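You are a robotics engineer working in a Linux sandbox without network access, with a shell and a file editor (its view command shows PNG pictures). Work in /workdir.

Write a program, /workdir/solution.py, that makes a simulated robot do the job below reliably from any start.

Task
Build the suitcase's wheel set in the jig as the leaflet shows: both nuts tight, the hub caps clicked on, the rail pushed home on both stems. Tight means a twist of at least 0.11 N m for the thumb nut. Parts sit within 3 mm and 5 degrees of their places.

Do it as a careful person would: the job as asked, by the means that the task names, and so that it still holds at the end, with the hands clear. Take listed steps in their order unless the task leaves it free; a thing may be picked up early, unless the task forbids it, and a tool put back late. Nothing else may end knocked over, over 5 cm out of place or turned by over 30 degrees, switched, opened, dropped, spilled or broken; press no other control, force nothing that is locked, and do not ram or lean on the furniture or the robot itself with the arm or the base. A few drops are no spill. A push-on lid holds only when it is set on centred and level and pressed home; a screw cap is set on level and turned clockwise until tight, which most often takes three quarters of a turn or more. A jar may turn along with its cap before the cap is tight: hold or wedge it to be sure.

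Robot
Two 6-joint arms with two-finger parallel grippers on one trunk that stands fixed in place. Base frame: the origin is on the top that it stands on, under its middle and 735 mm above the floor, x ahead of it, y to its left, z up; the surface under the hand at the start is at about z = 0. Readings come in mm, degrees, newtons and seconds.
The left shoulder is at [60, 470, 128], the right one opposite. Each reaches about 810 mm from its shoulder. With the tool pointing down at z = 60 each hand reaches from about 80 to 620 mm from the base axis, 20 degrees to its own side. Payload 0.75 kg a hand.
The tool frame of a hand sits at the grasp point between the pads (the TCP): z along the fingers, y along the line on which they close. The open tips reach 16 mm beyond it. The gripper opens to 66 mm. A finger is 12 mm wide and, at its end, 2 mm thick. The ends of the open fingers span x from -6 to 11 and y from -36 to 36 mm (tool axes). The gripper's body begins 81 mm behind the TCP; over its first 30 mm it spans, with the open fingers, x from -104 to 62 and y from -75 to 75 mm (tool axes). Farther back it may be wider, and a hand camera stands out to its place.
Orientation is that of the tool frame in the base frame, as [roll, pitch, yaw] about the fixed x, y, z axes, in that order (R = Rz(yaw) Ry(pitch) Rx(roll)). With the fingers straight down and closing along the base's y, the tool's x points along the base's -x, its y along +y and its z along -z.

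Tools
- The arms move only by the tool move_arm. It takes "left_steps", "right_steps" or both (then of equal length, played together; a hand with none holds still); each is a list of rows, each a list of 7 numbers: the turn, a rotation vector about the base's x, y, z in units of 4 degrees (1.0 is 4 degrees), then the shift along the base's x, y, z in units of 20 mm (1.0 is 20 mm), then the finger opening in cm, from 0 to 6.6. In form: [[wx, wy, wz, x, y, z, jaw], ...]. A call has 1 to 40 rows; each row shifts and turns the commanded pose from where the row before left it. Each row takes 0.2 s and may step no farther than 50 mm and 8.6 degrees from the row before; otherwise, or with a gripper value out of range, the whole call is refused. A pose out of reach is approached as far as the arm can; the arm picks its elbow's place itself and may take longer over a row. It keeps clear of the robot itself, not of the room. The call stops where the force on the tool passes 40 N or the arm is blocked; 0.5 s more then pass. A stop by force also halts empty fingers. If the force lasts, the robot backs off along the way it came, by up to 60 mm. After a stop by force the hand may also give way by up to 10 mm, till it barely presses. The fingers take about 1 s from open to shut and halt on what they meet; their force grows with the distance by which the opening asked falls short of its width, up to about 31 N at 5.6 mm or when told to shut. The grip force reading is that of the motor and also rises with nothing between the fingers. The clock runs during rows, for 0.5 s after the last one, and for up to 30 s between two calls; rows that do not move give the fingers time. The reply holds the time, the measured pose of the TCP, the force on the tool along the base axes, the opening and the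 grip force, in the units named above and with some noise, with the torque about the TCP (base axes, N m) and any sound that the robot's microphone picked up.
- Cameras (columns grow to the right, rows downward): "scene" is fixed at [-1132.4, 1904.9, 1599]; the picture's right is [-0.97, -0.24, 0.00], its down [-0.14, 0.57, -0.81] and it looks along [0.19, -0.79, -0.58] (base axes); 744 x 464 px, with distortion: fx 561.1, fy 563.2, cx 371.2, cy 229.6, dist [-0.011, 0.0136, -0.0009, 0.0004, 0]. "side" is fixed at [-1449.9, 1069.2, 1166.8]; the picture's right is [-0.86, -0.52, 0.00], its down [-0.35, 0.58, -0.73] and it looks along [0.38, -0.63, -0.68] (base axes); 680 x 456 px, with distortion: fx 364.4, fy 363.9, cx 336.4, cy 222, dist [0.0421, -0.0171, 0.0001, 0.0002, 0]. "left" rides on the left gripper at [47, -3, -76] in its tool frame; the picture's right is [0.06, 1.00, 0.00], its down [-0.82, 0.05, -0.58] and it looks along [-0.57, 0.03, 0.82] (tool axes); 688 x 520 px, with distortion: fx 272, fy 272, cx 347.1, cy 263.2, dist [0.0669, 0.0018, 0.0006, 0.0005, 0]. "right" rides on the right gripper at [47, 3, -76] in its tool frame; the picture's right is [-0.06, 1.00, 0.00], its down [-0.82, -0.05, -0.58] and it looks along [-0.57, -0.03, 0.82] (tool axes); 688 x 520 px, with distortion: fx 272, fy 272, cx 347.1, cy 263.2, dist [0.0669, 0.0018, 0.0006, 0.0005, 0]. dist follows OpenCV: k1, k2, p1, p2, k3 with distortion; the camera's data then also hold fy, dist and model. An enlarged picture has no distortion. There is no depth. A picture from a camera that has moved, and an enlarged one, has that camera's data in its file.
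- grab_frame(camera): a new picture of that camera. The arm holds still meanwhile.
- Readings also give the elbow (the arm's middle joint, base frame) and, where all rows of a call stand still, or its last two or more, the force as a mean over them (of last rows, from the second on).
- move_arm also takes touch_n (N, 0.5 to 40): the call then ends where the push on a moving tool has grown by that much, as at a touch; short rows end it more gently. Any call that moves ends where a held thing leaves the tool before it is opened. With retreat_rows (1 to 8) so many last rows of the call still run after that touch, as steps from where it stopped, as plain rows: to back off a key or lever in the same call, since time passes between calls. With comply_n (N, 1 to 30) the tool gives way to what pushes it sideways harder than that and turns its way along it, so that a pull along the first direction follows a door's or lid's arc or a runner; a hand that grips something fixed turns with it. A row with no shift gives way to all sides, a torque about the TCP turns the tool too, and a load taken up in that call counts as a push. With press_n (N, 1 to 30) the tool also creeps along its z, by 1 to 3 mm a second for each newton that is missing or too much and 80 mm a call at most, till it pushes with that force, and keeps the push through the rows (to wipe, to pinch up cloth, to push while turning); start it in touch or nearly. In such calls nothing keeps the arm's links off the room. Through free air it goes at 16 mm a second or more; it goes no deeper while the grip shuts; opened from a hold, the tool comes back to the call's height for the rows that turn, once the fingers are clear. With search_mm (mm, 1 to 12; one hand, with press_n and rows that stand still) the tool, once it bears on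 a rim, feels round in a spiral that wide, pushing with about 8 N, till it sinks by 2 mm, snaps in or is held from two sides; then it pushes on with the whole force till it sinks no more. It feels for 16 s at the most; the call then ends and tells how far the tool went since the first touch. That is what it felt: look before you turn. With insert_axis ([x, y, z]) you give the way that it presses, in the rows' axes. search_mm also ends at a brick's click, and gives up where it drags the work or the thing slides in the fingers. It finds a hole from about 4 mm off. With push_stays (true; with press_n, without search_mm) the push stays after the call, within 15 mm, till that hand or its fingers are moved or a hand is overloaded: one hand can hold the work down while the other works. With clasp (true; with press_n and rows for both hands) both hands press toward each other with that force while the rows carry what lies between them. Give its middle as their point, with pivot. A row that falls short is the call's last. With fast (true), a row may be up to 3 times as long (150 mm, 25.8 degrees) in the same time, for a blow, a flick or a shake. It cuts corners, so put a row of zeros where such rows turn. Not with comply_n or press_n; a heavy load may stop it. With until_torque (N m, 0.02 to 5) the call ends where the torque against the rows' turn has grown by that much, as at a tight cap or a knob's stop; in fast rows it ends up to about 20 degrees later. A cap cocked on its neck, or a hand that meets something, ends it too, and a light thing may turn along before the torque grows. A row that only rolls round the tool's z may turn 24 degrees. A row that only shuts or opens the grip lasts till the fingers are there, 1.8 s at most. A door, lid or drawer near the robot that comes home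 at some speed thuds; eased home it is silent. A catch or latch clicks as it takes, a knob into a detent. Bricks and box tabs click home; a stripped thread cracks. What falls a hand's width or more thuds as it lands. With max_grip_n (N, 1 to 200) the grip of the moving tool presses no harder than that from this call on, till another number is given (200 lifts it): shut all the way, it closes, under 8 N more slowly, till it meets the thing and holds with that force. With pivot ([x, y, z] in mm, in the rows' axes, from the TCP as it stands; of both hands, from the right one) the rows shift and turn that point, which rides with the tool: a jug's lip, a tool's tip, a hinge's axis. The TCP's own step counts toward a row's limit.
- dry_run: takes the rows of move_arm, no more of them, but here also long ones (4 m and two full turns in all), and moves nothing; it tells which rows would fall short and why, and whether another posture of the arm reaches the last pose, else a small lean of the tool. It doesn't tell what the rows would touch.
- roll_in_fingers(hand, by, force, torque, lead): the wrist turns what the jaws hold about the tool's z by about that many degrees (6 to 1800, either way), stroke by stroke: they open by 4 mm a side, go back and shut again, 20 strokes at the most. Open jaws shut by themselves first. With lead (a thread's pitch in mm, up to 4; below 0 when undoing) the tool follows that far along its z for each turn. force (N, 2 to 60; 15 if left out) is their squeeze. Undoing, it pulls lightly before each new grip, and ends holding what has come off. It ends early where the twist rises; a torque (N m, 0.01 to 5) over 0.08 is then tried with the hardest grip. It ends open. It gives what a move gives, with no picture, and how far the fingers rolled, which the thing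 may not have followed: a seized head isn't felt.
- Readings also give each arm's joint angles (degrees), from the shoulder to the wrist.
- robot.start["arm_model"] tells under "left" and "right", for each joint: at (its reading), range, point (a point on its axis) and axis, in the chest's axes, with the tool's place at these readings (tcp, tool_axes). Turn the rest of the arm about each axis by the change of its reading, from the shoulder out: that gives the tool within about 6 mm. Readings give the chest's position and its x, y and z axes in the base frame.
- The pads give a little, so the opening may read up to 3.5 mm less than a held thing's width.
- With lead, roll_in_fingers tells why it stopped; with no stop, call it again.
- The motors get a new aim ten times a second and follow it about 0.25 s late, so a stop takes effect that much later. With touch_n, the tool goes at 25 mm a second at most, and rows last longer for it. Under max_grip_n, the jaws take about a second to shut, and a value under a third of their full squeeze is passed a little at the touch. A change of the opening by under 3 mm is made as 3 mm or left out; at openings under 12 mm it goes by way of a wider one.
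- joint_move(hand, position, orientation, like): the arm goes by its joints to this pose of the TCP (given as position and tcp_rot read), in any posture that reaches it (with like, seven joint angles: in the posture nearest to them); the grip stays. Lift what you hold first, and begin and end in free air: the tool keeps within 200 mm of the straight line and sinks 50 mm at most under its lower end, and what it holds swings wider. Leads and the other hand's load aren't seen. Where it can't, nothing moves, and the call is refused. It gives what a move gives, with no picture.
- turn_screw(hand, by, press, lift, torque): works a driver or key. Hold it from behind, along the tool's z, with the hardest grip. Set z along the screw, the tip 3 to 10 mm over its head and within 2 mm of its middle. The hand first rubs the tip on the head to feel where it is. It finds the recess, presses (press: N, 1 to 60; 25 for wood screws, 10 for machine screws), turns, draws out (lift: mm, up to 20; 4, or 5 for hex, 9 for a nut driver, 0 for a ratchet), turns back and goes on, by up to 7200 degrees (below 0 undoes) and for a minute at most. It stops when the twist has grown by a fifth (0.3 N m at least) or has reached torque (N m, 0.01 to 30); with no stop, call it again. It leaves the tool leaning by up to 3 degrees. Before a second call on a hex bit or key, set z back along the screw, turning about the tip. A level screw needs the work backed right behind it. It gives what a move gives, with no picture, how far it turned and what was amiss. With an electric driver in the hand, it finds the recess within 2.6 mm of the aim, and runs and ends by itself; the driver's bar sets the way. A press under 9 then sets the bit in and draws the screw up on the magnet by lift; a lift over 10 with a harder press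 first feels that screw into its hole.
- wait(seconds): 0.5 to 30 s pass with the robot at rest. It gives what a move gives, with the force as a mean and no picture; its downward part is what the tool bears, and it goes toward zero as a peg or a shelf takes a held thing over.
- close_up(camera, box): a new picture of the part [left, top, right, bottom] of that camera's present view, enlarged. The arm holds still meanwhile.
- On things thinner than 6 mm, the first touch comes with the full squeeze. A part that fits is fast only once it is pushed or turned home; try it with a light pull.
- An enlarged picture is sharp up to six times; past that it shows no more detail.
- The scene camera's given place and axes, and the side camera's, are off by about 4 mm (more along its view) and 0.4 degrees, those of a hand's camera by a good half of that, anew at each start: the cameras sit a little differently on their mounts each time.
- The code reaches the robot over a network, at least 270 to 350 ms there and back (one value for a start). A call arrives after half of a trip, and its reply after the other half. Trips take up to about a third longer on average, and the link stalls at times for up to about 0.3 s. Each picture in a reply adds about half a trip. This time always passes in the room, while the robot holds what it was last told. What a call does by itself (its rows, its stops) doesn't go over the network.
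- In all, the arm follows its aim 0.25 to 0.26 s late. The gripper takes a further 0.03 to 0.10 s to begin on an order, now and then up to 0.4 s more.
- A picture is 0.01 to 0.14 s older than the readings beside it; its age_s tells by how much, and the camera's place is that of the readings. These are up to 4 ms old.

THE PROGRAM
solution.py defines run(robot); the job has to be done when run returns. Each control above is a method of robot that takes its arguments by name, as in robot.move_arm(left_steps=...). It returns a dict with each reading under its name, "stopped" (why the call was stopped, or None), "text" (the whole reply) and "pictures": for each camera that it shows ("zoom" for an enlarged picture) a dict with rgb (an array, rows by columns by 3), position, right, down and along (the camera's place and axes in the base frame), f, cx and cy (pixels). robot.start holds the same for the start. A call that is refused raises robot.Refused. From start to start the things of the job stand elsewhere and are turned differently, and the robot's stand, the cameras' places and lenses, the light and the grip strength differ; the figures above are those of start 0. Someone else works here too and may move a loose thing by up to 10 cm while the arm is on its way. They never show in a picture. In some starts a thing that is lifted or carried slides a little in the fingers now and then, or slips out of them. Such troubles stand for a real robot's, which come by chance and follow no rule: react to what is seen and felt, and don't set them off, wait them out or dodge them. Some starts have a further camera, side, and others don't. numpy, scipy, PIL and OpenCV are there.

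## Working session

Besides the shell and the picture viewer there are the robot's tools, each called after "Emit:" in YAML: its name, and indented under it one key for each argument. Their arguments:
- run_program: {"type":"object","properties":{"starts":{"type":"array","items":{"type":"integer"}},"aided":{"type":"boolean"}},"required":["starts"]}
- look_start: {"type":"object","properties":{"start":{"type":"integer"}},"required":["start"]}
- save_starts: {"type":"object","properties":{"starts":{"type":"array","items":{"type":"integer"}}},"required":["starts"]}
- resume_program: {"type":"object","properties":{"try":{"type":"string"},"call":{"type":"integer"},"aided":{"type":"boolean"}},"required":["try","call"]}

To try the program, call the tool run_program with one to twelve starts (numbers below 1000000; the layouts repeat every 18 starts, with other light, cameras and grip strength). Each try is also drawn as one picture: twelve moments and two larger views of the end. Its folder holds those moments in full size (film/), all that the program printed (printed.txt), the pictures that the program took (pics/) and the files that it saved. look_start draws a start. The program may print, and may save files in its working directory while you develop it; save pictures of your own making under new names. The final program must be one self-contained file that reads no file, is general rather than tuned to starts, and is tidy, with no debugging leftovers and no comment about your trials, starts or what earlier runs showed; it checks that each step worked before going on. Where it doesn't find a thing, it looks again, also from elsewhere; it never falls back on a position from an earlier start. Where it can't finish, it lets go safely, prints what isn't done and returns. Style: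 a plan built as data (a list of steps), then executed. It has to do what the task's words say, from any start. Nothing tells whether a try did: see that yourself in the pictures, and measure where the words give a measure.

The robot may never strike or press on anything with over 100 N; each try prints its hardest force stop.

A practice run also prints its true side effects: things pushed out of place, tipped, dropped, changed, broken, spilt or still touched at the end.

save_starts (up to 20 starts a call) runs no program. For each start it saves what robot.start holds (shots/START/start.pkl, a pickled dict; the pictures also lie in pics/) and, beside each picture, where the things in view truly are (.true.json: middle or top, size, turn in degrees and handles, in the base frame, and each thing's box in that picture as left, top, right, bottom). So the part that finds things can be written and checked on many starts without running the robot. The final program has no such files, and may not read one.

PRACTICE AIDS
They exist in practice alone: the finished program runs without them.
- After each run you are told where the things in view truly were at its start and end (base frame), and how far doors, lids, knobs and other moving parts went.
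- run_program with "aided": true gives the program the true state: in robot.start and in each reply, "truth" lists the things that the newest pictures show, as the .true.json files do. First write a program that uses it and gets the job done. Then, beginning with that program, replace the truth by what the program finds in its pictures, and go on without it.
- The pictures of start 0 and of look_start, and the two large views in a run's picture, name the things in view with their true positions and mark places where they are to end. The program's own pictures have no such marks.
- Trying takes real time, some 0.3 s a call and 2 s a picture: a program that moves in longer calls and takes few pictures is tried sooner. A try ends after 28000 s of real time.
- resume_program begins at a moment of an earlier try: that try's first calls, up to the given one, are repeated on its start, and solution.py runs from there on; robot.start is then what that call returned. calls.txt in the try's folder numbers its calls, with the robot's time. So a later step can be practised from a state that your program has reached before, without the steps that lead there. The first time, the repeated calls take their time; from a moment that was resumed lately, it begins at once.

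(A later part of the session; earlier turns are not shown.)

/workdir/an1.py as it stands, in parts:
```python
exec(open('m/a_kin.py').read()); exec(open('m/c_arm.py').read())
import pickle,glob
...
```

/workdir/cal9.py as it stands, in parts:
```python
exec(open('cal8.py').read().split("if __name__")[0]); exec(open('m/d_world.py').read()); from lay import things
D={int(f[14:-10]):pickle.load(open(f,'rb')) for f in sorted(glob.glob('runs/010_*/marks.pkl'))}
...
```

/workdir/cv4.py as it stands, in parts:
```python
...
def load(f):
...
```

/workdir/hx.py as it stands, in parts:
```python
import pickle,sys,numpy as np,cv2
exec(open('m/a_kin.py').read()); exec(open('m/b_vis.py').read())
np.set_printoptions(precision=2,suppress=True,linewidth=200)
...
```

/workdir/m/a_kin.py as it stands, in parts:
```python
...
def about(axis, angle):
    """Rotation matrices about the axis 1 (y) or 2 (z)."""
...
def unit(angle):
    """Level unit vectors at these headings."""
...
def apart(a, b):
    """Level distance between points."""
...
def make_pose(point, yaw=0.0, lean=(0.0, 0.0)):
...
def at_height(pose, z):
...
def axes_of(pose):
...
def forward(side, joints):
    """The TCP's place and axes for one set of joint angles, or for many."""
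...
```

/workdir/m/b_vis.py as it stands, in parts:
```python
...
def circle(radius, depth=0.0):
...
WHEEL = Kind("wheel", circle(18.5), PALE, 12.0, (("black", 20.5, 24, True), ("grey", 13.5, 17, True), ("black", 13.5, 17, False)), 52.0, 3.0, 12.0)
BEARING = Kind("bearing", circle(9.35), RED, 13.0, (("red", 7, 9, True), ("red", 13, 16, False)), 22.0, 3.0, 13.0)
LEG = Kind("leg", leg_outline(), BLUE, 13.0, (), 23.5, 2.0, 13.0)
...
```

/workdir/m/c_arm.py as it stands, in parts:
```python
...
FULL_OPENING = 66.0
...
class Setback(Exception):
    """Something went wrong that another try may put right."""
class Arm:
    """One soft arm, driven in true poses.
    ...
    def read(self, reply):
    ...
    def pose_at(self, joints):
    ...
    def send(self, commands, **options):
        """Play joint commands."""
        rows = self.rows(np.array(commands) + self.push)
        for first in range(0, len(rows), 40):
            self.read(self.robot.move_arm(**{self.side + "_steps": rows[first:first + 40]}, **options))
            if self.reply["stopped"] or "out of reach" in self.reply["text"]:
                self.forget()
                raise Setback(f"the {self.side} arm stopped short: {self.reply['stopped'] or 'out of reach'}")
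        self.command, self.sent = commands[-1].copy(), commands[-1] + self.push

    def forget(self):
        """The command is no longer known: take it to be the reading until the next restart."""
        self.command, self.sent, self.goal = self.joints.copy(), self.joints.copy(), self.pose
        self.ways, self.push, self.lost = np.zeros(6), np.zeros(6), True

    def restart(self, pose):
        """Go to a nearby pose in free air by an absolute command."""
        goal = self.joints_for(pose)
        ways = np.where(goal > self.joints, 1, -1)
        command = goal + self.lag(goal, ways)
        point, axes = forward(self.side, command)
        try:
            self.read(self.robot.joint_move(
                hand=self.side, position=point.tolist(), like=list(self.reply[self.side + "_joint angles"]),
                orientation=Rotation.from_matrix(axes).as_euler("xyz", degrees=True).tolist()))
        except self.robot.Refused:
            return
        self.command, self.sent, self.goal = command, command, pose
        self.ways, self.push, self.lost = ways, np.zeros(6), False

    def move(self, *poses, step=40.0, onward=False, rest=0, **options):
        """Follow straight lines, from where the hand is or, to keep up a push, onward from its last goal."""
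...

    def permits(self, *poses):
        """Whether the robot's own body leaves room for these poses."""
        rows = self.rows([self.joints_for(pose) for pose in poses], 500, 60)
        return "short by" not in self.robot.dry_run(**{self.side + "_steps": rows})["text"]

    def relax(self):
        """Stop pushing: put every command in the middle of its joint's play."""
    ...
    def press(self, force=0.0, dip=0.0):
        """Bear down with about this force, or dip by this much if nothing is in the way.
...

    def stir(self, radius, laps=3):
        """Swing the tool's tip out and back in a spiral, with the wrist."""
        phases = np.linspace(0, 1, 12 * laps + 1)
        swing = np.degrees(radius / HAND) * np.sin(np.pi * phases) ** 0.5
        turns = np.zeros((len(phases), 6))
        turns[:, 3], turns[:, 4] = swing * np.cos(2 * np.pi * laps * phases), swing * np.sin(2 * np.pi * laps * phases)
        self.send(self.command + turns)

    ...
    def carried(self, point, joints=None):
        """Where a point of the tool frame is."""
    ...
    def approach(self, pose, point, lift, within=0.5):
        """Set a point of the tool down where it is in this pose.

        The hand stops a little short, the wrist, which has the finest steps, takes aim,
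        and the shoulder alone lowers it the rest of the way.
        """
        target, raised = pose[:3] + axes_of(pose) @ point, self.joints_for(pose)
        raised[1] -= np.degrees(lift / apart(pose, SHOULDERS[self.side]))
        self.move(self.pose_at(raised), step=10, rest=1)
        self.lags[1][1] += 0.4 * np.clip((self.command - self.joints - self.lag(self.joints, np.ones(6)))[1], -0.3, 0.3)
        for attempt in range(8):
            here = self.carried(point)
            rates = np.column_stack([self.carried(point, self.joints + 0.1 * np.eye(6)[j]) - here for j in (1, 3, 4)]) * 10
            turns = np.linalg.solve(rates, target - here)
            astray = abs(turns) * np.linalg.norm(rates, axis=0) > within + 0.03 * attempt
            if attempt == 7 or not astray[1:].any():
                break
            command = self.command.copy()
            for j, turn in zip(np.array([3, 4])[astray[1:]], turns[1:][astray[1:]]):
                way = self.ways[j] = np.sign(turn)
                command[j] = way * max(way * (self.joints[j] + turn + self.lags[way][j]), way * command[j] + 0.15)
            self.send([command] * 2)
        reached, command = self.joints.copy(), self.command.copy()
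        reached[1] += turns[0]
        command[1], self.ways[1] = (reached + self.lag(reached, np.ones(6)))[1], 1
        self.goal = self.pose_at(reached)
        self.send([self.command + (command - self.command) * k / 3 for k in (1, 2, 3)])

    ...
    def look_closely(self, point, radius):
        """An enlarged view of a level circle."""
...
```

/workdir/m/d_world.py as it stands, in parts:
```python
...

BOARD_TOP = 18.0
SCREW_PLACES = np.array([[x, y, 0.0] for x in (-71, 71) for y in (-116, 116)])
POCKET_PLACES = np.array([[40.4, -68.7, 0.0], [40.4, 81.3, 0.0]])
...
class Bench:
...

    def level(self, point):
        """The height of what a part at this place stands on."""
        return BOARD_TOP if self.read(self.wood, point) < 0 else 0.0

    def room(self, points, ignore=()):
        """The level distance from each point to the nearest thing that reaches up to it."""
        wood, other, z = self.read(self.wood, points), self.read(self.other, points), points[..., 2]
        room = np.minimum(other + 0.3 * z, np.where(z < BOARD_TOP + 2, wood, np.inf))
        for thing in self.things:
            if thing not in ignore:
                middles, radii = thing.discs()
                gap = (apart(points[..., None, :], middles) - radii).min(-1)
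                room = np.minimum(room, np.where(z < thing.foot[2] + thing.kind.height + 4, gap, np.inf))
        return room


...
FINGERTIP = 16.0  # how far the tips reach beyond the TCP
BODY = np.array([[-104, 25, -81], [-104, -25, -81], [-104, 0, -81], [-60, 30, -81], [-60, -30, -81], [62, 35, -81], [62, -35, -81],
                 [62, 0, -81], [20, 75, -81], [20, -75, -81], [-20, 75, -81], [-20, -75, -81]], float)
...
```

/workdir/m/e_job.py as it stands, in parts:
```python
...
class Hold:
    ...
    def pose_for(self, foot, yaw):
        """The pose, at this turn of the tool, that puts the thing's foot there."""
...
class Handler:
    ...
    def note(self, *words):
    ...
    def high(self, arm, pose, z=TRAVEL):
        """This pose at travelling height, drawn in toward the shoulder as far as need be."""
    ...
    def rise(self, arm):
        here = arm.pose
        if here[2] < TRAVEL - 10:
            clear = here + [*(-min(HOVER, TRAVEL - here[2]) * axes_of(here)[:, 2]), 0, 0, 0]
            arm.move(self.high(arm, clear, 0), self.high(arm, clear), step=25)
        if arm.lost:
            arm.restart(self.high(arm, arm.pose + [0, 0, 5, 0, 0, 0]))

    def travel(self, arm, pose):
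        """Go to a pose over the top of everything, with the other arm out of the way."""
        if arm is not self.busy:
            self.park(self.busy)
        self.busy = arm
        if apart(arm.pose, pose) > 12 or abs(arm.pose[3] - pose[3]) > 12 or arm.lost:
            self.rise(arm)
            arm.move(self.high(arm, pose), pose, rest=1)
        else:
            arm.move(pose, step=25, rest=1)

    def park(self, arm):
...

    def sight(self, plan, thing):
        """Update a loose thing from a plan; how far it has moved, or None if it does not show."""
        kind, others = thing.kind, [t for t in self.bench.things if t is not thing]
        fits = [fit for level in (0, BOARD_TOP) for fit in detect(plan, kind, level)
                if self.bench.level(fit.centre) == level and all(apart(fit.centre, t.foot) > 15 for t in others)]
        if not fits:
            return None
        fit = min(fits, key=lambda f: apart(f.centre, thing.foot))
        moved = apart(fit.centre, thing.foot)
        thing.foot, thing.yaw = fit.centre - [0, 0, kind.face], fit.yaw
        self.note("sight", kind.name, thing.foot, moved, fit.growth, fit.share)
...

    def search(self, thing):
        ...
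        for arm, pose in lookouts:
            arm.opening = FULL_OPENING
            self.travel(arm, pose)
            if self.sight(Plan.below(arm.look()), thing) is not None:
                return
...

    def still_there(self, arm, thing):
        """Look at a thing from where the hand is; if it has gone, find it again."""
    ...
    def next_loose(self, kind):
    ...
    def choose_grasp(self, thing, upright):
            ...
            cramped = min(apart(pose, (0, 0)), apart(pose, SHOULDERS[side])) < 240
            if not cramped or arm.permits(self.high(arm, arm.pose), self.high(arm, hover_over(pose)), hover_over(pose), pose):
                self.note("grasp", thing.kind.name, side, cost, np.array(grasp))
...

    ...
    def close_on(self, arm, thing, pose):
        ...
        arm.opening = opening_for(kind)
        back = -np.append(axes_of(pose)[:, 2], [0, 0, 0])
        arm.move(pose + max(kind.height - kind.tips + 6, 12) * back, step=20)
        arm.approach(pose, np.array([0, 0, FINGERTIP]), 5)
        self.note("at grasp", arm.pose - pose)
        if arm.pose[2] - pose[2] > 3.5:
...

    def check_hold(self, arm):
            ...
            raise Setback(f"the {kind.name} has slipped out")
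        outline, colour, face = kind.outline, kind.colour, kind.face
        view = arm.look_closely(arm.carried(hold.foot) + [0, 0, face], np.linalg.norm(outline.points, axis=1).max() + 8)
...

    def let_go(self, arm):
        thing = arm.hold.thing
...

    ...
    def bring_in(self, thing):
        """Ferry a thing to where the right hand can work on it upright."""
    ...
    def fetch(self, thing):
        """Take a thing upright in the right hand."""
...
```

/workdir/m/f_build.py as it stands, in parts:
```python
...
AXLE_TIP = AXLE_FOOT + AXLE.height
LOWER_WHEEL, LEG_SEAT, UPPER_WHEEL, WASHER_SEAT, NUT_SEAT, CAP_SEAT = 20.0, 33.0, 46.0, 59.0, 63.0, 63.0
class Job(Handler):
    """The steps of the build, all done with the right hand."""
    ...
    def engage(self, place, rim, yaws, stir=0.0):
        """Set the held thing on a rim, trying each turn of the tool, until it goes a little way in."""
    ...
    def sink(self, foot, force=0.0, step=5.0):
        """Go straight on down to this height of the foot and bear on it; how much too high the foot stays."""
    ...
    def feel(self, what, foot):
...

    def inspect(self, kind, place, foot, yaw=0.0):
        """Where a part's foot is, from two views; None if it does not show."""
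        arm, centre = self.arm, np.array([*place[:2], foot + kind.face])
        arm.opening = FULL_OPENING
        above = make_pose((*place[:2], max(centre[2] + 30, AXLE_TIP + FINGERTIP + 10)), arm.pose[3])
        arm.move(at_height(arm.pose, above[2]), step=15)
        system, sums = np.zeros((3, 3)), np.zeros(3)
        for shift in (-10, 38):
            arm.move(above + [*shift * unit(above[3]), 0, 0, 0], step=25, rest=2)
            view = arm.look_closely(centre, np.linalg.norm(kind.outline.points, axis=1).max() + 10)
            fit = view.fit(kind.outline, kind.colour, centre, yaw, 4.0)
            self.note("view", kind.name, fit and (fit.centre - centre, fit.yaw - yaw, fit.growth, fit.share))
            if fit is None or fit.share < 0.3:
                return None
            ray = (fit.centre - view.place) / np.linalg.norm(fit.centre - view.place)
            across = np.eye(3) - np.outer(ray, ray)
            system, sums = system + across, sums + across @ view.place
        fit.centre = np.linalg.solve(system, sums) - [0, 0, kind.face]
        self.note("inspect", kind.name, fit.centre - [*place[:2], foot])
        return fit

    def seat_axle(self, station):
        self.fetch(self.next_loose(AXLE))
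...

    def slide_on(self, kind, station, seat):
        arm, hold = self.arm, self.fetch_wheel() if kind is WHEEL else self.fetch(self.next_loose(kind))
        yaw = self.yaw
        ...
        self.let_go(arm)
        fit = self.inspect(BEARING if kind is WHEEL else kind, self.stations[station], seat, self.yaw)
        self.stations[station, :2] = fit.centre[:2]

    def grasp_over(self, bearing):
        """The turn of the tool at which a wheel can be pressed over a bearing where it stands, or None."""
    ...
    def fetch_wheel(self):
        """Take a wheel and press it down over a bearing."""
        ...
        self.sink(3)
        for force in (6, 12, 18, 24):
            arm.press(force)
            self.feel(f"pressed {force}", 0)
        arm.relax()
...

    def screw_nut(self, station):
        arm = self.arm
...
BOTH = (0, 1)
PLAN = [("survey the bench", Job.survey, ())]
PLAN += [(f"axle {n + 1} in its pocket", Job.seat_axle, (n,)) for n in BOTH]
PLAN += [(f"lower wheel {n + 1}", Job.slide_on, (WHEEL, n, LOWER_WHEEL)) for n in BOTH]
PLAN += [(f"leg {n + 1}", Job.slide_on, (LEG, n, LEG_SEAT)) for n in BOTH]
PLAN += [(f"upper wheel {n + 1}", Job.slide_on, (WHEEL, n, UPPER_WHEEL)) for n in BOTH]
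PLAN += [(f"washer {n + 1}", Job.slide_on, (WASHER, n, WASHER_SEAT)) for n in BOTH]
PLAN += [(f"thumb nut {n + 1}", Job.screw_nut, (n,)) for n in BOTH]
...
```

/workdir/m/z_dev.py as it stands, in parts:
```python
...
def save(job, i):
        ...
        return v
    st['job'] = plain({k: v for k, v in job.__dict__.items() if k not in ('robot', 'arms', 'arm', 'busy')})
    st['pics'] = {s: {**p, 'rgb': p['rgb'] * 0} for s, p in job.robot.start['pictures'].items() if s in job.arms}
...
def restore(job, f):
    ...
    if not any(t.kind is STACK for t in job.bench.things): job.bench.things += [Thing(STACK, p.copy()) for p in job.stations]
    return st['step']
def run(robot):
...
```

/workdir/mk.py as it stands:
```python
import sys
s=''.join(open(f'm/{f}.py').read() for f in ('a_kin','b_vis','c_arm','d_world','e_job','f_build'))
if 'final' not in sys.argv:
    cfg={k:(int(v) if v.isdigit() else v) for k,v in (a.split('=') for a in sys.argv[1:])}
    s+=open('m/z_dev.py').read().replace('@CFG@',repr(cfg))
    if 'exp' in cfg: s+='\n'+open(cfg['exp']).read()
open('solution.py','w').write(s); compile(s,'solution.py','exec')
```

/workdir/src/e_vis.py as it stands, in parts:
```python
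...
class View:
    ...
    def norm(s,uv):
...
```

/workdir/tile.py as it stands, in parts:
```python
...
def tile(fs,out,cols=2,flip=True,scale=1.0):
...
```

```bash
cd /workdir && python - <<'EOF'
s=open('m/c_arm.py').read()
s=s.replace('''    def permits(self, *poses):''','''    def glide(self, *poses, step=40.0):
        """Move through free air, and learn from it how far the shoulder and the elbow trail just here."""
        self.move(*poses, step=step, rest=1)
        misses = np.clip(self.command - self.joints - self.lag(self.joints, self.ways), -0.8, 0.8) * abs(self.ways)
        for way, lag in self.lags.items():
            lag[1:3] += (np.where(self.ways == way, 0.5, 0.25) * misses)[1:3]

    def permits(self, *poses):''')
s=s.replace('''        self.move(self.pose_at(raised), step=10, rest=1)
        self.lags[1][1] += 0.4 * np.clip((self.command - self.joints - self.lag(self.joints, np.ones(6)))[1], -0.3, 0.3)
''','''        self.glide(self.pose_at(raised), step=10)
''')
s=s.replace('''    def stir(self''','''    def bear_down(self, force):
        """Press with this force, and keep it up while the work gives."""
        start = self.pose[2]
        for share in (0.5, 1, 1):
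            self.press(share * force, dip=start - self.pose[2])

    def stir(self''')
open('m/c_arm.py','w').write(s)

s=open('m/b_vis.py').read()
s=s.replace('22.0, 3.0, 13.0)','22.0, 6.5, 13.0)')
open('m/b_vis.py','w').write(s)

s=open('m/e_job.py').read()
s=s.replace('''    def travel(self, arm, pose):
        """Go to a pose over the top of everything, with the other arm out of the way."""
        if arm is not self.busy:
            self.park(self.busy)
        self.busy = arm
''','''    def use(self, arm):
        """Get the other arm out of the way."""
        if arm is not self.busy:
            self.park(self.busy)
        self.busy = arm

    def travel(self, arm, pose):
        """Go to a pose over the top of everything."""
        self.use(arm)
''')
s=s.replace("arm.move(self.high(arm, pose), pose, rest=1)","arm.glide(self.high(arm, pose), pose)").replace("arm.move(pose, step=25, rest=1)","arm.glide(pose, step=25)")
s=s.replace('''            if not cramped or arm.permits''','''            if cramped:
                self.use(arm)
            if not cramped or arm.permits''')
s=s.replace('''            arm.opening = FULL_OPENING
            self.travel(arm, pose)
            if self.sight''','''            arm.opening = 0 if arm.hold else FULL_OPENING
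            self.travel(arm, pose)
            if self.sight''')
s=s.replace('''        back = -np.append(axes_of(pose)[:, 2], [0, 0, 0])
        arm.move(pose + max(kind.height - kind.tips + 6, 12) * back, step=20)
        arm.approach(pose, np.array([0, 0, FINGERTIP]), 5)
''','''        above = pose - np.append(max(kind.height - kind.tips + 8, 14) * axes_of(pose)[:, 2], [0, 0, 0])
        for _ in range(3):
            arm.glide(above, step=20)
            if apart(arm.pose, above) < 2.5:
                break
        arm.approach(pose, TIP, 5)
        if arm.pose[2] - pose[2] > 1.5:
            arm.press(dip=arm.pose[2] - pose[2])
''')
a=s.index('        outline, colour, face = kind.outline'); b=s.index('    def let_go')
s=s[:a]+'''        fit = self.measure(arm, kind, arm.carried(hold.foot), arm.pose[3] + hold.yaw)
        if fit:
            hold.foot = (fit.centre - arm.pose[:3]) @ axes_of(arm.pose)
            hold.yaw = fit.yaw - arm.pose[3]

    def measure(self, arm, kind, foot, yaw=0.0, span=3.0):
        """Fit a part's outline in an enlarged view, near this place of its foot; None if it does not show."""
        face = foot + [0, 0, kind.face]
        self.view = arm.look_closely(face, np.linalg.norm(kind.outline.points, axis=1).max() + 10)
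        fit = self.view.fit(kind.outline, kind.colour, face, yaw, span)
        self.note("measure", kind.name, "z", foot[2], fit and (fit.centre - face, fit.yaw - yaw, fit.growth, fit.share, fit.contrast))
        if fit and fit.share > 0.33:
            fit.centre[2] = foot[2]
            return fit

'''+s[b:]
open('m/e_job.py','w').write(s)
s=open('m/d_world.py').read()
s=s.replace('''BODY = np''','''TIP = np.array([0, 0, FINGERTIP])
BODY = np''')
open('m/d_world.py','w').write(s)

s=open('m/f_build.py').read()
a=s.index('    def inspect'); b=s.index('    def seat_axle')
s=s[:a]+'''    def inspect(self, kind, place, foot, yaw=0.0):
        """Where a part's foot is, from two views; None if it does not show."""
        arm, expected = self.arm, np.array([*place[:2], foot])
        arm.opening = FULL_OPENING
        above = make_pose((*place[:2], max(foot + kind.face + 30, AXLE_TIP + FINGERTIP + 10)), arm.pose[3])
        arm.move(at_height(arm.pose, above[2]), step=15)
        system, sums = np.zeros((3, 3)), np.zeros(3)
        for shift in (-10, 38):
            arm.move(above + [*shift * unit(above[3]), 0, 0, 0], step=25, rest=2)
            fit = self.measure(arm, kind, expected, yaw, 4.0)
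            if fit is None:
                return None
            eye = self.view.place - [0, 0, kind.face]
            ray = (fit.centre - eye) / np.linalg.norm(fit.centre - eye)
            across = np.eye(3) - np.outer(ray, ray)
            system, sums = system + across, sums + across @ eye
        fit.centre = np.linalg.solve(system, sums)
        self.note("inspect", kind.name, fit.centre - expected)
        return fit

'''+s[b:]
s=s.replace("arm, hold = self.arm, self.fetch_wheel() if kind is WHEEL else self.fetch(self.next_loose(kind))","arm, hold = self.arm, self.fetch(self.next_loose(kind))")
s=s.replace('''self.stations[station], seat, self.yaw)
        self.stations[station, :2] = fit.centre[:2]''','''self.stations[station], seat, self.yaw)
        if apart(fit.centre, self.stations[station]) < 2:
            self.stations[station, :2] += 0.5 * (fit.centre - self.stations[station])[:2]''')
a=s.index('    def grasp_over'); b=s.index('    def screw_nut')
s=s[:a]+'''    def start_bearing(self, wheel):
        """Take a bearing and push it a little way into a wheel that lies on the table."""
        arm = self.arm
        if self.choose_grasp(wheel, True)[0] is None:
            self.bring_in(wheel)
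        hold = self.fetch(self.next_loose(BEARING))
        for _ in range(3):
            grasp = self.choose_grasp(wheel, True)[1]
            if grasp is None:
                break
            self.travel(arm, self.high(arm, hold.pose_for(wheel.foot + 35 * unit(grasp[0]) + [0, 0, 60], grasp[0]), 0))
            if self.still_there(arm, wheel):
                self.engage(wheel.foot, wheel.foot[2] + WHEEL.height, [grasp[0]] * 4, stir=1.5)
                self.sink(wheel.foot[2] + 6, 10)
                wheel.foot[:2], wheel.fitted = self.let_go(arm).foot[:2], True
                return
        raise Setback("the wheel has been moved")

    def press_bearing(self):
        """Press a bearing home in a wheel with the fingertips."""
        arm, wheel = self.arm, self.next_loose(WHEEL)
        if not wheel.fitted:
            self.start_bearing(wheel)
        for _ in range(4):
            pose = make_pose(wheel.foot + [0, 0, 50], arm.pose[3])
            arm.opening = FULL_OPENING
            self.travel(arm, pose)
            hub = self.measure(arm, WHEEL, wheel.foot, span=4.0)
            if hub is None:
                raise Setback("the wheel has been moved")
            wheel.foot, proud = hub.centre, self.pride(hub.centre)
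            if proud < 1.2:
                return
            arm.opening, pose = 12.0, make_pose(wheel.foot + [0, 0, BEARING.height + proud + FINGERTIP], pose[3])
            arm.glide(pose + [0, 0, 12, 0, 0, 0], step=15)
            arm.approach(pose, TIP, 5)
            self.note("on bearing", arm.pose - pose, arm.gap)
            arm.bear_down(22)
            self.note("pressed", arm.pose - pose, arm.reply["right_contact_force"])
            arm.relax()
            arm.move(arm.pose + [0, 0, 12, 0, 0, 0], step=8)
        raise Setback("the bearing does not go home")

    def pride(self, foot):
        """How far the bearing stands too high in the wheel that was just measured."""
        best = None
        for rise in (0.0, 4.0, 8.0):
            top = foot + [0, 0, BEARING.face + rise]
            fit = self.view.fit(BEARING.outline, BEARING.colour, top, 0.0, 2.0)
            if fit and (best is None or fit.share * fit.contrast > best.share * best.contrast):
                best = fit
        if best is None or best.share < 0.5:
            raise Setback("the bearing is not in the wheel")
        ray = best.centre - self.view.place
        top = self.view.place + ray * ((foot - self.view.place)[:2] @ ray[:2]) / (ray[:2] @ ray[:2])
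        self.note("pride", top - foot - [0, 0, BEARING.face], best.growth, best.share, best.contrast)
        return top[2] - foot[2] - BEARING.face

'''+s[b:]
s=s.replace('''PLAN += [(f"lower wheel {n + 1}", Job.slide_on, (WHEEL, n, LOWER_WHEEL)) for n in BOTH]
''','''for n in BOTH:
    PLAN += [(f"lower bearing {n + 1}", Job.press_bearing, ()), (f"lower wheel {n + 1}", Job.slide_on, (WHEEL, n, LOWER_WHEEL))]
''').replace('''PLAN += [(f"upper wheel {n + 1}", Job.slide_on, (WHEEL, n, UPPER_WHEEL)) for n in BOTH]
''','''for n in BOTH:
    PLAN += [(f"upper bearing {n + 1}", Job.press_bearing, ()), (f"upper wheel {n + 1}", Job.slide_on, (WHEEL, n, UPPER_WHEEL))]
''')
s=s.replace('''        for force in (6, 12, 18, 24):
            arm.press(force)
            self.feel(f"pressed {force}", CAP_SEAT)''','''        for force in (6, 12, 18, 24):
            arm.press(force)
            self.feel(f"pressed {force}", CAP_SEAT)''')
open('m/f_build.py','w').write(s)
s=open('m/z_dev.py').read()
s=s.replace("('robot', 'arms', 'arm', 'busy')})","('robot', 'arms', 'arm', 'busy', 'view')})")
open('m/z_dev.py','w').write(s)
EOF
cat > lo.sh <<'EOF'
#!/bin/bash
# lo.sh run from to : compact log
sed -n "/^== $2 /,/^== $3 /p" runs/$1*/log.txt | grep -v -E "dry_run|grasp [a-z]+ right 0.0|gap |^[0-9]+ view|^[0-9]+ (sight .* [01]\.[0-9]+ -?[01]\.[0-9]+ [01]\.[0-9]+$|measure [a-z]+ z -?0\.)|sunk .* excess -|at grasp \[ ?-?[01]\.[0-9 ]+ -?[01]\.[0-9 ]+ -?[01]\." | awk '{ if ($1=="truth") {t=$0} else { if (t!="" && ($2=="inspect"||$2=="pride")) print t; if ($2!="measure") t=""; print } }' | sed 's/-0\.00 //; s/ 0\. \]/]/g' | cut -c1-${4:-150}
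EOF
python mk.py resume=runs/020_start0/state3.pkl.gz
```

```text
(no output)
```

Emit:
resume_program:
  try: "020_start0"
  call: 145
  aided: true

```text
start 0: the program ran to its end; ended at 1489 s after 664 calls; force stops 0; side effects: none; picture: runs/024_start0/film.png
truly, at the start (base frame, mm): wheel axle middle [218.0, -242.0, 31.0], turned -92.0 degrees; wheel bearing middle [515.0, 189.0, 7.0], turned -99.0 degrees; suitcase wheel middle [609.0, 58.0, 6.0], turned 13.0 degrees; wheel bearing middle [273.0, 148.0, 7.0], turned -6.0 degrees; suitcase wheel middle [147.0, -38.0, 6.0], turned -86.0 degrees; castor leg middle [363.0, 32.0, 7.0], turned -95.0 degrees; wheel washer middle [428.0, -366.0, 20.0], turned -103.0 degrees; wheel axle middle [541.0, -476.0, 31.0], turned 143.0 degrees; wheel bearing middle [455.0, -194.0, 7.0], turned 115.0 degrees; suitcase wheel middle [227.0, 38.0, 6.0], turned 140.0 degrees; suitcase wheel middle [467.0, -89.0, 6.0], turned -60.0 degrees; castor leg middle [127.0, 65.0, 7.0], turned 6.0 degrees; wheel washer middle [414.0, -426.0, 20.0], turned -103.0 degrees; castor rail middle [110.0, -256.0, 22.0], turned 77.0 degrees; thumb nut middle [302.0, -342.0, 5.0], turned 116.0 degrees; hub cap middle [467.0, -493.0, 6.0], turned 48.0 degrees
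truly, at the end (base frame, mm): wheel axle middle [375.0, -244.0, 43.0], turned -151.0 degrees; wheel bearing middle [375.0, -94.0, 53.0], turned 156.0 degrees; suitcase wheel middle [375.0, -93.0, 52.0], turned -79.0 degrees; wheel bearing middle [374.0, -244.0, 53.0], turned -73.0 degrees; suitcase wheel middle [375.0, -244.0, 26.0], turned -167.0 degrees; castor leg middle [342.0, -101.0, 40.0], turned -88.0 degrees; wheel washer middle [428.0, -366.0, 20.0], turned -103.0 degrees; wheel axle middle [375.0, -94.0, 43.0], turned 149.0 degrees; suitcase wheel middle [375.0, -93.0, 26.0], turned 66.0 degrees; wheel bearing middle [375.0, -93.0, 27.0], turned -79.0 degrees; suitcase wheel middle [375.0, -244.0, 52.0], turned -91.0 degrees; castor leg middle [343.0, -251.0, 40.0], turned -89.0 degrees; wheel washer middle [414.0, -426.0, 20.0], turned -103.0 degrees; castor rail middle [110.0, -256.0, 22.0], turned 77.0 degrees; thumb nut middle [302.0, -342.0, 5.0], turned 116.0 degrees; hub cap middle [467.0, -493.0, 6.0], turned 48.0 degrees
FAILED 13 washer 1 Setback('a washer keeps moving')
```

```bash
cd /workdir; ./lo.sh 024 3 99 150 | grep -v -E "measure|engaged|set down|grasp " | head -150
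```

```text
== 3 lower bearing 1 (call 145, t 0, cpu 0)
154 SETBACK the bearing is not in the fingers
159 sight bearing [ 484.06 -156.03] 53.07 0.03 1.00
180 dipped [ 0.32 -0.27 -1.55]
181 stirred [ 0.95 -1.47 -3.19]
183 sunk 6.00 excess 2.54 off [ 1.74 2.49 -0.12 0.55 -0.01] e [ 0.17 1.38 -0.05 -0.02 -0.2 0.09] [-2. -7. 21.] 20.50
    truth wheel[149,-33,6]z[0.0,12.0]t0 bearing[150,-34,15]z[8.0,22.0]t1
187 pride [ 0.33 -0.08 8.31] 1.00 43.74
194 on bearing [-0.32 -0.51 0.6 0.36 0.07 0.18] 11.80
197 pressed [-0.64 -0.56 -7.89 0.25 -0.77 0.12] (-1.00 -4.40 29.70)
    truth wheel[149,-34,6]z[0.0,12.0]t0 bearing[149,-34,7]z[0.0,13.0]t0
201 pride [ 0.1 -0.03 -0.81] -0.67 1.00 44.62
== 4 lower wheel 1 (call 202, t 380, cpu 1)
219 dipped [-2.92 -0.19 -6.52]
    truth wheel[376,-243,26]z[20.0,32.0]t0 bearing[375,-243,27]z[20.0,33.0]t0 nut[464,-250,5]z[0.0,9.0]t0
230 inspect bearing [0.61 1.15 0.03]
== 5 lower bearing 2 (call 231, t 424, cpu 2)
280 dipped [-0.39 -1.97 -1.46]
281 stirred [-0.48 -1.55 -2.73]
283 sunk 6.00 excess 1.32 off [ 0.56 3.14 0.04 0.66 -0.34] e [ 0.08 1.49 -0.16 -0.12 0.27 0.04] [ 1. 2. 21.] 20.10
    truth wheel[228,42,6]z[0.0,12.0]t0 bearing[228,42,14]z[7.0,20.0]t1
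287 pride [-0.01 0. 7.76] -0.11 1.00 45.16
297 on bearing [1.32 0.45 0.93 0.03 0.73 0.1 ] 11.80
300 pressed [ 1.03 -0.38 -7.68 -0.06 -0.35 0.36] (-3.70 -11.80 29.60)
    truth wheel[228,43,6]z[0.0,12.0]t0 bearing[228,43,7]z[0.0,13.0]t0
304 pride [ 0.12 -0.04 -0.7 ] -0.70 1.00 41.33
== 6 lower wheel 2 (call 305, t 538, cpu 3)
327 dipped [-1.16 -1.58 -5.73]
328 sunk 62.00 excess 0.88 off [ 2.54 2.3 0.04 0.57 -0.46] e [-0.01 -0.34 -0.3 0.14 0.23 0.1 ] [2. 2. 3.] 50.90
329 sunk 48.00 excess 0.86 off [ 1.69 1.46 0.06 0.45 -0.47] e [-0.05 -0.18 -0.51 0.24 0.27 0.04] [1. 2. 3.] 50.90
330 sunk 34.00 excess 0.64 off [ 1.44 1.04 -0.01 0.43 -0.39] e [-0.01 -0.14 -0.72 0.19 0.29 0.02] [1. 2. 4.] 50.90
    truth wheel[376,-93,26]z[20.0,32.0]t0 bearing[376,-93,27]z[20.0,33.0]t0 wheel[467,-89,6]z[0.0,12.0]t0
338 inspect bearing [0.47 0.79 0.96]
== 7 leg 1 (call 339, t 588, cpu 3)
361 dipped [-2.24 -1.05 -5.85]
362 sunk 62.00 excess 0.71 off [ 1.73 2.21 0.04 0.52 -0.36] e [ 0.13 -0.09 -0.46 -0.14 0.18 0.23] [0. 1. 5.] 22.40
363 sunk 48.00 excess 1.36 off [ 1.63 1.78 -0.03 0.49 -0.38] e [ 0.16 0.11 -0.4 -0.1 0.09 0.19] [-0. -1. 8.] 22.40
364 sunk 34.00 excess 1.59 off [ 2.72 0.92 -0.01 0.26 -0.45] e [ 0.26 0.04 -0.33 0.15 -0.08 0.18] [-2. -2. 8.] 22.40
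    truth wheel[375,-243,26]z[20.0,32.0]t0 bearing[375,-244,27]z[20.0,33.0]t0 nut[464,-250,5]z[0.0,9.0]t0
371 inspect leg [-0.92 -0.29 -0.99]
== 8 leg 2 (call 372, t 640, cpu 3)
395 sight leg [254.42 23.9] 3.08 0.13 0.96
415 dipped [0.5 0.47 0.58]
424 dipped [-1.06 -0.48 -5.16]
426 sunk 48.00 excess 2.66 off [ 0.8 1.2 0.07 0.53 -0.43] e [ 0.16 0.21 -0.73 0.11 0.14 -0.03] [ 1. 0. 10.] 22.40
427 sunk 34.00 excess 0.82 off [ 1.34 0.03 0.27 0.13 -0.54] e [ 0.17 0.05 -0.92 0.47 0.17 0.06] [-1. -1. 4.] 22.40
    truth wheel[376,-93,26]z[20.0,32.0]t0 wheel[467,-89,6]z[0.0,12.0]t0
434 inspect leg [-0.12 0.1 -0.74]
== 9 upper bearing 1 (call 435, t 736, cpu 4)
473 dipped [-0.88 0.23 -1.51]
474 stirred [-0.28 0.96 -3.91]
476 sunk 6.00 excess 0.32 off [ 2.88 3.85 -0.04 0.98 -0.66] e [ 0.28 1.72 -0.82 -0.06 0.7 0.16] [-4. -5. 16.] 20.50
    truth bearing[474,-83,13]z[6.0,20.0]t1 wheel[473,-83,6]z[0.0,12.0]t0
480 pride [-0.02 0.03 7.32] -0.17 1.00 42.21
490 on bearing [ 1.12 1.53 -0.81 0.29 0.39 -0.35] 11.80
493 pressed [ 0.37 0.79 -7.75 0.21 -0.21 0.32] (-5.30 -6.20 32.60)
    truth bearing[476,-81,7]z[0.0,13.0]t0 wheel[476,-81,6]z[0.0,12.0]t0
497 pride [-0.06 0.07 -0.75] -0.37 1.00 42.58
== 10 upper wheel 1 (call 498, t 849, cpu 5)
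527 dipped [-1.32 -0.4 -7.15]
529 sunk 47.00 excess 1.43 off [ 2.4 2.01 -0.04 0.31 -0.39] e [ 0.48 -0.16 -0.33 0.05 -0.11 0.53] [-1. -1. 6.] 50.20
    truth bearing[374,-244,53]z[46.0,59.0]t0 wheel[375,-244,26]z[20.0,32.0]t0 bearing[375,-244,27]z[20.0,33.0]t0 wheel[375,-244,52]z[46.0,58.0]t0
536 inspect bearing [-0.2 0.28 0.36]
== 11 upper bearing 2 (call 537, t 904, cpu 5)
605 dipped [ 0.82 1.22 -1.3 ]
606 stirred [ 0.79 0.9 -2.06]
608 sunk 6.00 excess 1.38 off [ 2.9 3.65 -0.09 0.89 -0.87] e [ 0.3 1.65 -0.77 0.03 0.74 0.23] [-1. -4. 16.] 20.50
    truth bearing[276,21,14]z[7.0,21.0]t1 wheel[275,21,6]z[0.0,12.0]t0
612 pride [ 0.05 -0.03 7.96] -0.09 1.00 40.90
620 on bearing [ 0.08 -0.18 -0.54 -0.04 0.5 -0.13] 12.50
623 pressed [-0.4 -1.51 -7.87 -0.02 -0.45 0.19] (-4.00 -9.90 28.90)
    truth bearing[276,21,7]z[0.0,13.0]t0 wheel[276,21,6]z[0.0,12.0]t0
627 pride [ 0.05 -0.02 -1.09] -0.66 1.00 41.67
== 12 upper wheel 2 (call 628, t 1061, cpu 7)
653 dipped [-0.97 -0.2 -6.94]
655 sunk 47.00 excess 5.15 off [ 2.56 3.53 -0.01 0.79 -0.79] e [ 0.31 0.24 -0.66 0.37 0. 0.08] [ 0. -0. 8.] 50.50
656 stirred 47.00 excess 0.79 off [ 2.53 2.27 -0.14 0.5 -0.58] e [ 0.4 -0.07 -0.99 0.4 0.28 0.03] [-3. -6. 8.] 50.50
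    truth bearing[375,-94,53]z[46.0,59.0]t0 wheel[375,-93,52]z[46.0,58.0]t0 wheel[375,-93,26]z[20.0,32.0]t0 bearing[375,-93,27]z[20.0,33.0]t0
663 inspect bearing [-0.74 -0.02 0.74]
== 13 washer 1 (call 664, t 1118, cpu 7)
672 sight washer [ 410.88 -425.72] 5.70 0.85 1.00
693 SETBACK a washer keeps moving
722 SETBACK a washer keeps moving
751 SETBACK a washer keeps moving
780 SETBACK a washer keeps moving
809 SETBACK a washer keeps moving
FAILED Traceback (most recent call last):
  File "solution.py", line 1419, in run
    job.attempt(action, arguments) if hasattr(job, 'attempt') else action(job, *arguments)
    ~~~~~~~~~~~^^^^^^^^^^^^^^^^^^^
  File "solution.py", line 1151, in attempt
    return action(self, *arguments)
  File "solution.py", line 1231, in slide_on
    arm, hold = self.arm, self.fetch(self.next_loose(kind))
                          ~~~~~~~~~~^^^^^^^^^^^^^^^^^^^^^^^
  File "solution.py", line 1117, in fetch
    if self.pick(thing):
       ~~~~~~~~~^^^^^^^
  File "solution.py", line 1025, in pick
    raise Setback(f"a {thing.kind.name} keeps moving")
<run_path>.Setback: a washer keeps moving
```

```bash
cd /workdir && sed -n '/^== 13/,$p' runs/024_start0/log.txt | head -14 | cut -c1-150; python - <<'EOF'
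import pickle,gzip,numpy as np,cv2,glob
np.set_printoptions(precision=2,suppress=True)
for i in (3,5,8,10,13):
    st=pickle.load(gzip.open(f'runs/024_start0/state{i}.pkl.gz')); print(i,st['arms']['right']['lags'])
b=st['job']['bench'][1]; w=b['wood'].astype(np.float32); o=b['other'].astype(np.float32)
im=np.zeros(w.shape+(3,),np.uint8)+90; im[w<0]=(80,160,220); im[o<0]=(0,0,200)
for t in b['things']:
    f=t[2]['foot']; cv2.circle(im,(int(f[1]+700),int(f[0]+140)),12,(255,255,255),1); cv2.putText(im,t[2]['kind'],(int(f[1]+700),int(f[0]+140)),0,0.4,(255,255,0))
from tile import tile
fs=sorted(glob.glob('runs/024_start0/pics/*right.png'),key=lambda f:int(f.split('/')[-1].split('_')[0]))
tile([cv2.resize(im,None,fx=0.56,fy=0.56),fs[-2]],'v/a.png',2,False)
EOF
```

```text
== 13 washer 1 (call 664, t 1118, cpu 7)
664 grasp washer right 0.62 [87.11 0. 0. ]
672 sight washer [ 410.88 -425.72 0. ] 5.70 0.85 1.00
672 grasp washer right 1.47 [97.19 0. 0. ]
679 sight washer [ 410.77 -425.72 0. ] 0.11 0.83 1.00
679 grasp washer right 1.47 [97.2 0. 0. ]
686 sight washer [ 410.78 -425.84 0. ] 0.12 0.90 1.00
686 grasp washer right 1.25 [97.18 0. 0. ]
693 sight washer [ 410.79 -425.75 0. ] 0.09 0.82 1.00
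693 SETBACK a washer keeps moving
694 grasp washer right 1.47 [97.19 0. 0. ]
701 sight washer [ 410.59 -425.82 0. ] 0.21 0.80 1.00
701 grasp washer right 1.25 [97.18 0. 0. ]
708 sight washer [ 410.97 -425.96 0. ] 0.40 0.92 1.00
3 {1: array([ 0.15, -0.29,  0.1 ,  0.2 ,  0.3 ,  0.1 ]), -1: array([-0.15, -2.15, -1.  , -0.2 , -0.25, -0.2 ])}
5 {1: array([ 0.15, -0.05, -0.17,  0.2 ,  0.3 ,  0.1 ]), -1: array([-0.15, -2.12, -1.11, -0.2 , -0.25, -0.2 ])}
8 {1: array([ 0.15,  0.01, -0.58,  0.2 ,  0.3 ,  0.1 ]), -1: array([-0.15, -2.17, -1.48, -0.2 , -0.25, -0.2 ])}
10 {1: array([ 0.15,  0.4 , -1.36,  0.2 ,  0.3 ,  0.1 ]), -1: array([-0.15, -1.93, -2.75, -0.2 , -0.25, -0.2 ])}
13 {1: array([ 0.15,  0.32, -1.21,  0.2 ,  0.3 ,  0.1 ]), -1: array([-0.15, -1.97, -2.47, -0.2 , -0.25, -0.2 ])}
```

View /workdir/v/a.png

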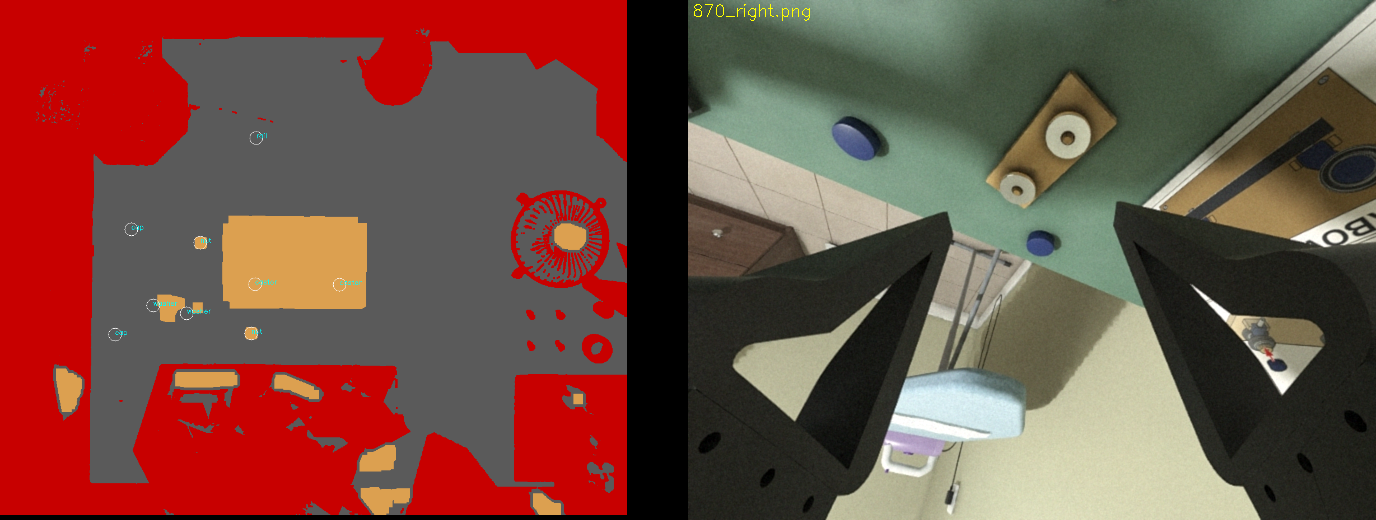

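```bash
cd /workdir && cat > lg3.py <<'EOF'
import sys,numpy as np,glob
exec(open('m/a_kin.py').read())
np.set_printoptions(precision=2,suppress=True,linewidth=200)
for f in glob.glob(f'runs/{sys.argv[1]}*/moves.txt'):
    R=np.array([[l.split()[1]]+l.split()[2:27] for l in open(f) if l.startswith(sys.argv[2] if len(sys.argv)>2 else 'right')],float)
    n,R=R[:,0],R[:,1:]; q0,q,c,ways,push=R[:,:6],R[:,6:12],R[:,12:18],R[:,18:24],R[:,24]
    p,ax=forward('right',q); free=(p[:,2]>60)&(push==0)
    for lo in range(int(n.min()),int(n.max()),70):
        s=f'{lo:4d} '
        for j in (0,1,2,4):
            for way in (1,-1):
                m=free&(ways[:,j]==way)&((q-q0)[:,j]*way>1.5)&(n>=lo)&(n<lo+70); y=(c-q)[m,j]
                s+=f'| J{j+1}{"+-"[way<0]} '+(f'{np.median(y):5.2f}({np.std(y):.1f})' if len(y) else ' '*10)
        print(s)
EOF
python lg3.py 024; python lg3.py 023
```

```text
 147 | J1+  0.10(0.0)| J1-  0.02(0.0)| J2+ -0.36(0.1)| J2- -2.41(0.2)| J3+ -0.16(0.1)| J3- -1.16(0.3)| J5+  0.54(0.2)| J5-  0.10(0.1)
 217 | J1+  0.30(0.1)| J1-  0.03(0.0)| J2+ -0.17(0.2)| J2- -2.18(0.2)| J3+ -0.23(0.1)| J3- -1.31(0.8)| J5+  0.62(0.4)| J5- -0.07(0.2)
 287 | J1+  0.05(0.0)| J1- -0.11(0.1)| J2+  0.20(0.1)| J2- -2.28(0.1)| J3+ -0.61(0.2)| J3- -2.13(0.5)| J5+  1.03(0.3)| J5-  0.43(0.2)
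 357 | J1+  0.27(0.0)| J1-  0.01(0.0)| J2+  0.20(0.5)| J2- -2.07(0.2)| J3+ -0.65(0.2)| J3- -2.19(1.0)| J5+  1.13(0.3)| J5-  0.30(0.2)
 427 | J1+  0.33(0.0)| J1-  0.18(0.2)| J2+  0.34(0.7)| J2- -1.48(0.6)| J3+ -0.97(0.3)| J3- -2.52(1.0)| J5+  1.55(0.4)| J5-  0.98(0.0)
 497 | J1+           | J1-  0.29(0.3)| J2+  0.02(0.0)| J2- -2.07(0.3)| J3+ -0.43(0.1)| J3- -1.59(1.3)| J5+  1.05(0.7)| J5-  0.36(0.2)
 567 | J1+  0.29(0.0)| J1-  0.28(0.0)| J2+  0.05(0.1)| J2- -1.75(0.0)| J3+           | J3- -3.14(1.6)| J5+  1.69(0.9)| J5-  0.89(0.2)
 637 | J1+  0.59(0.1)| J1-  0.35(0.2)| J2+ -0.39(0.2)| J2- -1.90(0.5)| J3+ -0.63(0.4)| J3- -1.24(0.6)| J5+  0.92(0.3)| J5-  0.49(0.3)
 707 | J1+  0.59(0.1)| J1-  0.39(0.1)| J2+ -0.25(0.1)| J2- -1.46(0.5)| J3+ -0.61(0.1)| J3- -1.28(0.3)| J5+  0.67(0.3)| J5-  0.54(0.2)
 777 | J1+  0.81(0.1)| J1-  0.50(0.0)| J2+ -0.25(0.1)| J2- -1.03(0.6)| J3+ -0.85(0.1)| J3- -1.28(0.2)| J5+  0.68(0.4)| J5-  0.66(0.2)
 147 | J1+  0.09(0.0)| J1- -0.13(0.0)| J2+ -0.30(0.1)| J2- -2.19(0.2)| J3+ -0.12(0.1)| J3- -1.09(0.3)| J5+  0.31(0.2)| J5-  0.05(0.2)
 217 | J1+  0.19(0.0)| J1- -0.14(0.1)| J2+ -0.26(0.2)| J2- -2.26(0.2)| J3+ -0.36(0.6)| J3- -1.41(0.2)| J5+  0.63(0.1)| J5-  0.21(0.3)
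 287 | J1+  0.22(0.0)| J1- -0.00(0.1)| J2+ -0.41(0.2)| J2- -2.72(0.1)| J3+ -0.16(0.2)| J3- -1.44(0.1)| J5+  0.67(0.1)| J5-  0.22(0.2)
 357 | J1+  0.29(0.0)| J1-  0.09(0.1)| J2+  0.05(0.2)| J2- -2.16(0.4)| J3+ -0.41(0.4)| J3- -1.83(1.1)| J5+  0.90(0.6)| J5-  0.54(0.3)
 427 | J1+  0.31(0.0)| J1-  0.26(0.1)| J2+ -0.02(0.2)| J2- -1.89(0.4)| J3+ -0.29(0.7)| J3- -1.73(0.7)| J5+  0.97(0.4)| J5-  0.19(0.3)
 497 | J1+           | J1-  0.17(0.1)| J2+ -0.32(0.0)| J2- -2.00(0.4)| J3+ -0.22(0.0)| J3- -1.16(0.8)| J5+  0.76(0.3)| J5-  0.11(0.0)
```

```bash
cd /workdir && python - <<'EOF'
s=open('m/e_job.py').read()
s=s.replace('''        if arm.lost:
            arm.restart(self.high(arm, arm.pose + [0, 0, 5, 0, 0, 0]))
''','''        if arm.played > 40:
            arm.restart(self.high(arm, arm.pose + [0, 0, 5, 0, 0, 0]))
''').replace(" > 12 or arm.lost:"," > 12 or arm.played == np.inf:")
s=s.replace('''                if self.bench.level(fit.centre) == level and all(''','''                if level == (thing.foot[2] if apart(fit.centre, thing.foot) < 8 else self.level(fit.centre))
                and all(''')
s=s.replace('''    def sight(self, plan, thing):''','''    def level(self, point):
        """The height of what a part at this place stands on."""
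        local = (point - self.middle) @ about(2, self.yaw)
        return BOARD_TOP if np.all(abs(local[:2]) < BOARD_HALF) else 0.0

    def sight(self, plan, thing):''')
open('m/e_job.py','w').write(s)
s=open('m/d_world.py').read()
a=s.index('    def level'); b=s.index('    def room')
s=s[:a]+s[b:]
s=s.replace("BOARD_TOP = 18.0\n","BOARD_TOP, BOARD_HALF = 18.0, np.array([80.0, 125.0])\n")
open('m/d_world.py','w').write(s)
s=open('m/c_arm.py').read()
s=s.replace("self.ways, self.push, self.lost = np.zeros(6), np.zeros(6), True","self.ways, self.push, self.played = np.zeros(6), np.zeros(6), np.inf")
s=s.replace("self.ways, self.push, self.lost = ways, np.zeros(6), False","self.ways, self.push, self.played = ways, np.zeros(6), 0")
s=s.replace('''        self.command, self.sent = commands[-1].copy(), commands[-1] + self.push
''','''        self.command, self.sent = commands[-1].copy(), commands[-1] + self.push
        self.played += len(rows)
''')
s=s.replace('''"""Go to a nearby pose in free air by an absolute command."""''','''"""Go to a nearby pose in free air by an absolute command, which undoes the drift of the rows played."""''')
open('m/c_arm.py','w').write(s)
s=open('m/z_dev.py').read()
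s=s.replace("    return st['step']","""    if 'played' not in st['arms']['right']:
        for a in job.arms.values(): a.played = 99; a.lags = Arm(job.robot, a.side).lags
    return st['step']""")
open('m/z_dev.py','w').write(s)
EOF
grep -n "lost" m/*.py; python mk.py resume=runs/024_start0/state13.pkl.gz
```

```text
(no output)
```

Emit:
resume_program:
  try: "024_start0"
  call: 664
  aided: true

```text
start 0: the program ran to its end; ended at 1213 s after 62 calls; force stops 0; side effects: none; picture: runs/025_start0/film.png
truly, at the start (base frame, mm): wheel axle middle [218.0, -242.0, 31.0], turned -92.0 degrees; wheel bearing middle [515.0, 189.0, 7.0], turned -99.0 degrees; suitcase wheel middle [609.0, 58.0, 6.0], turned 13.0 degrees; wheel bearing middle [273.0, 148.0, 7.0], turned -6.0 degrees; suitcase wheel middle [147.0, -38.0, 6.0], turned -86.0 degrees; castor leg middle [363.0, 32.0, 7.0], turned -95.0 degrees; wheel washer middle [428.0, -366.0, 20.0], turned -103.0 degrees; wheel axle middle [541.0, -476.0, 31.0], turned 143.0 degrees; wheel bearing middle [455.0, -194.0, 7.0], turned 115.0 degrees; suitcase wheel middle [227.0, 38.0, 6.0], turned 140.0 degrees; suitcase wheel middle [467.0, -89.0, 6.0], turned -60.0 degrees; castor leg middle [127.0, 65.0, 7.0], turned 6.0 degrees; wheel washer middle [414.0, -426.0, 20.0], turned -103.0 degrees; castor rail middle [110.0, -256.0, 22.0], turned 77.0 degrees; thumb nut middle [302.0, -342.0, 5.0], turned 116.0 degrees; hub cap middle [467.0, -493.0, 6.0], turned 48.0 degrees
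truly, at the end (base frame, mm): wheel bearing middle [375.0, -95.0, 53.0], turned 156.0 degrees; suitcase wheel middle [375.0, -94.0, 52.0], turned -79.0 degrees; wheel bearing middle [375.0, -244.0, 53.0], turned -73.0 degrees; suitcase wheel middle [375.0, -244.0, 26.0], turned -166.0 degrees; castor leg middle [342.0, -101.0, 40.0], turned -89.0 degrees; wheel washer middle [375.0, -94.0, 61.0], turned -169.0 degrees; wheel axle middle [375.0, -94.0, 43.0], turned 149.0 degrees; wheel bearing middle [375.0, -244.0, 27.0], turned 84.0 degrees; suitcase wheel middle [375.0, -94.0, 26.0], turned 66.0 degrees; suitcase wheel middle [375.0, -244.0, 52.0], turned -91.0 degrees; castor leg middle [342.0, -251.0, 40.0], turned -89.0 degrees; wheel washer middle [375.0, -244.0, 61.0], turned 175.0 degrees; castor rail middle [110.0, -256.0, 22.0], turned 77.0 degrees; hub cap middle [467.0, -493.0, 6.0], turned 48.0 degrees; thumb nut middle [464.0, -250.0, 5.0], turned 112.0 degrees; hub cap middle [279.0, -466.0, 6.0], turned -3.0 degrees
FAILED 14 washer 2 AttributeError("'NoneType' object has no attribute 'centre'")
```

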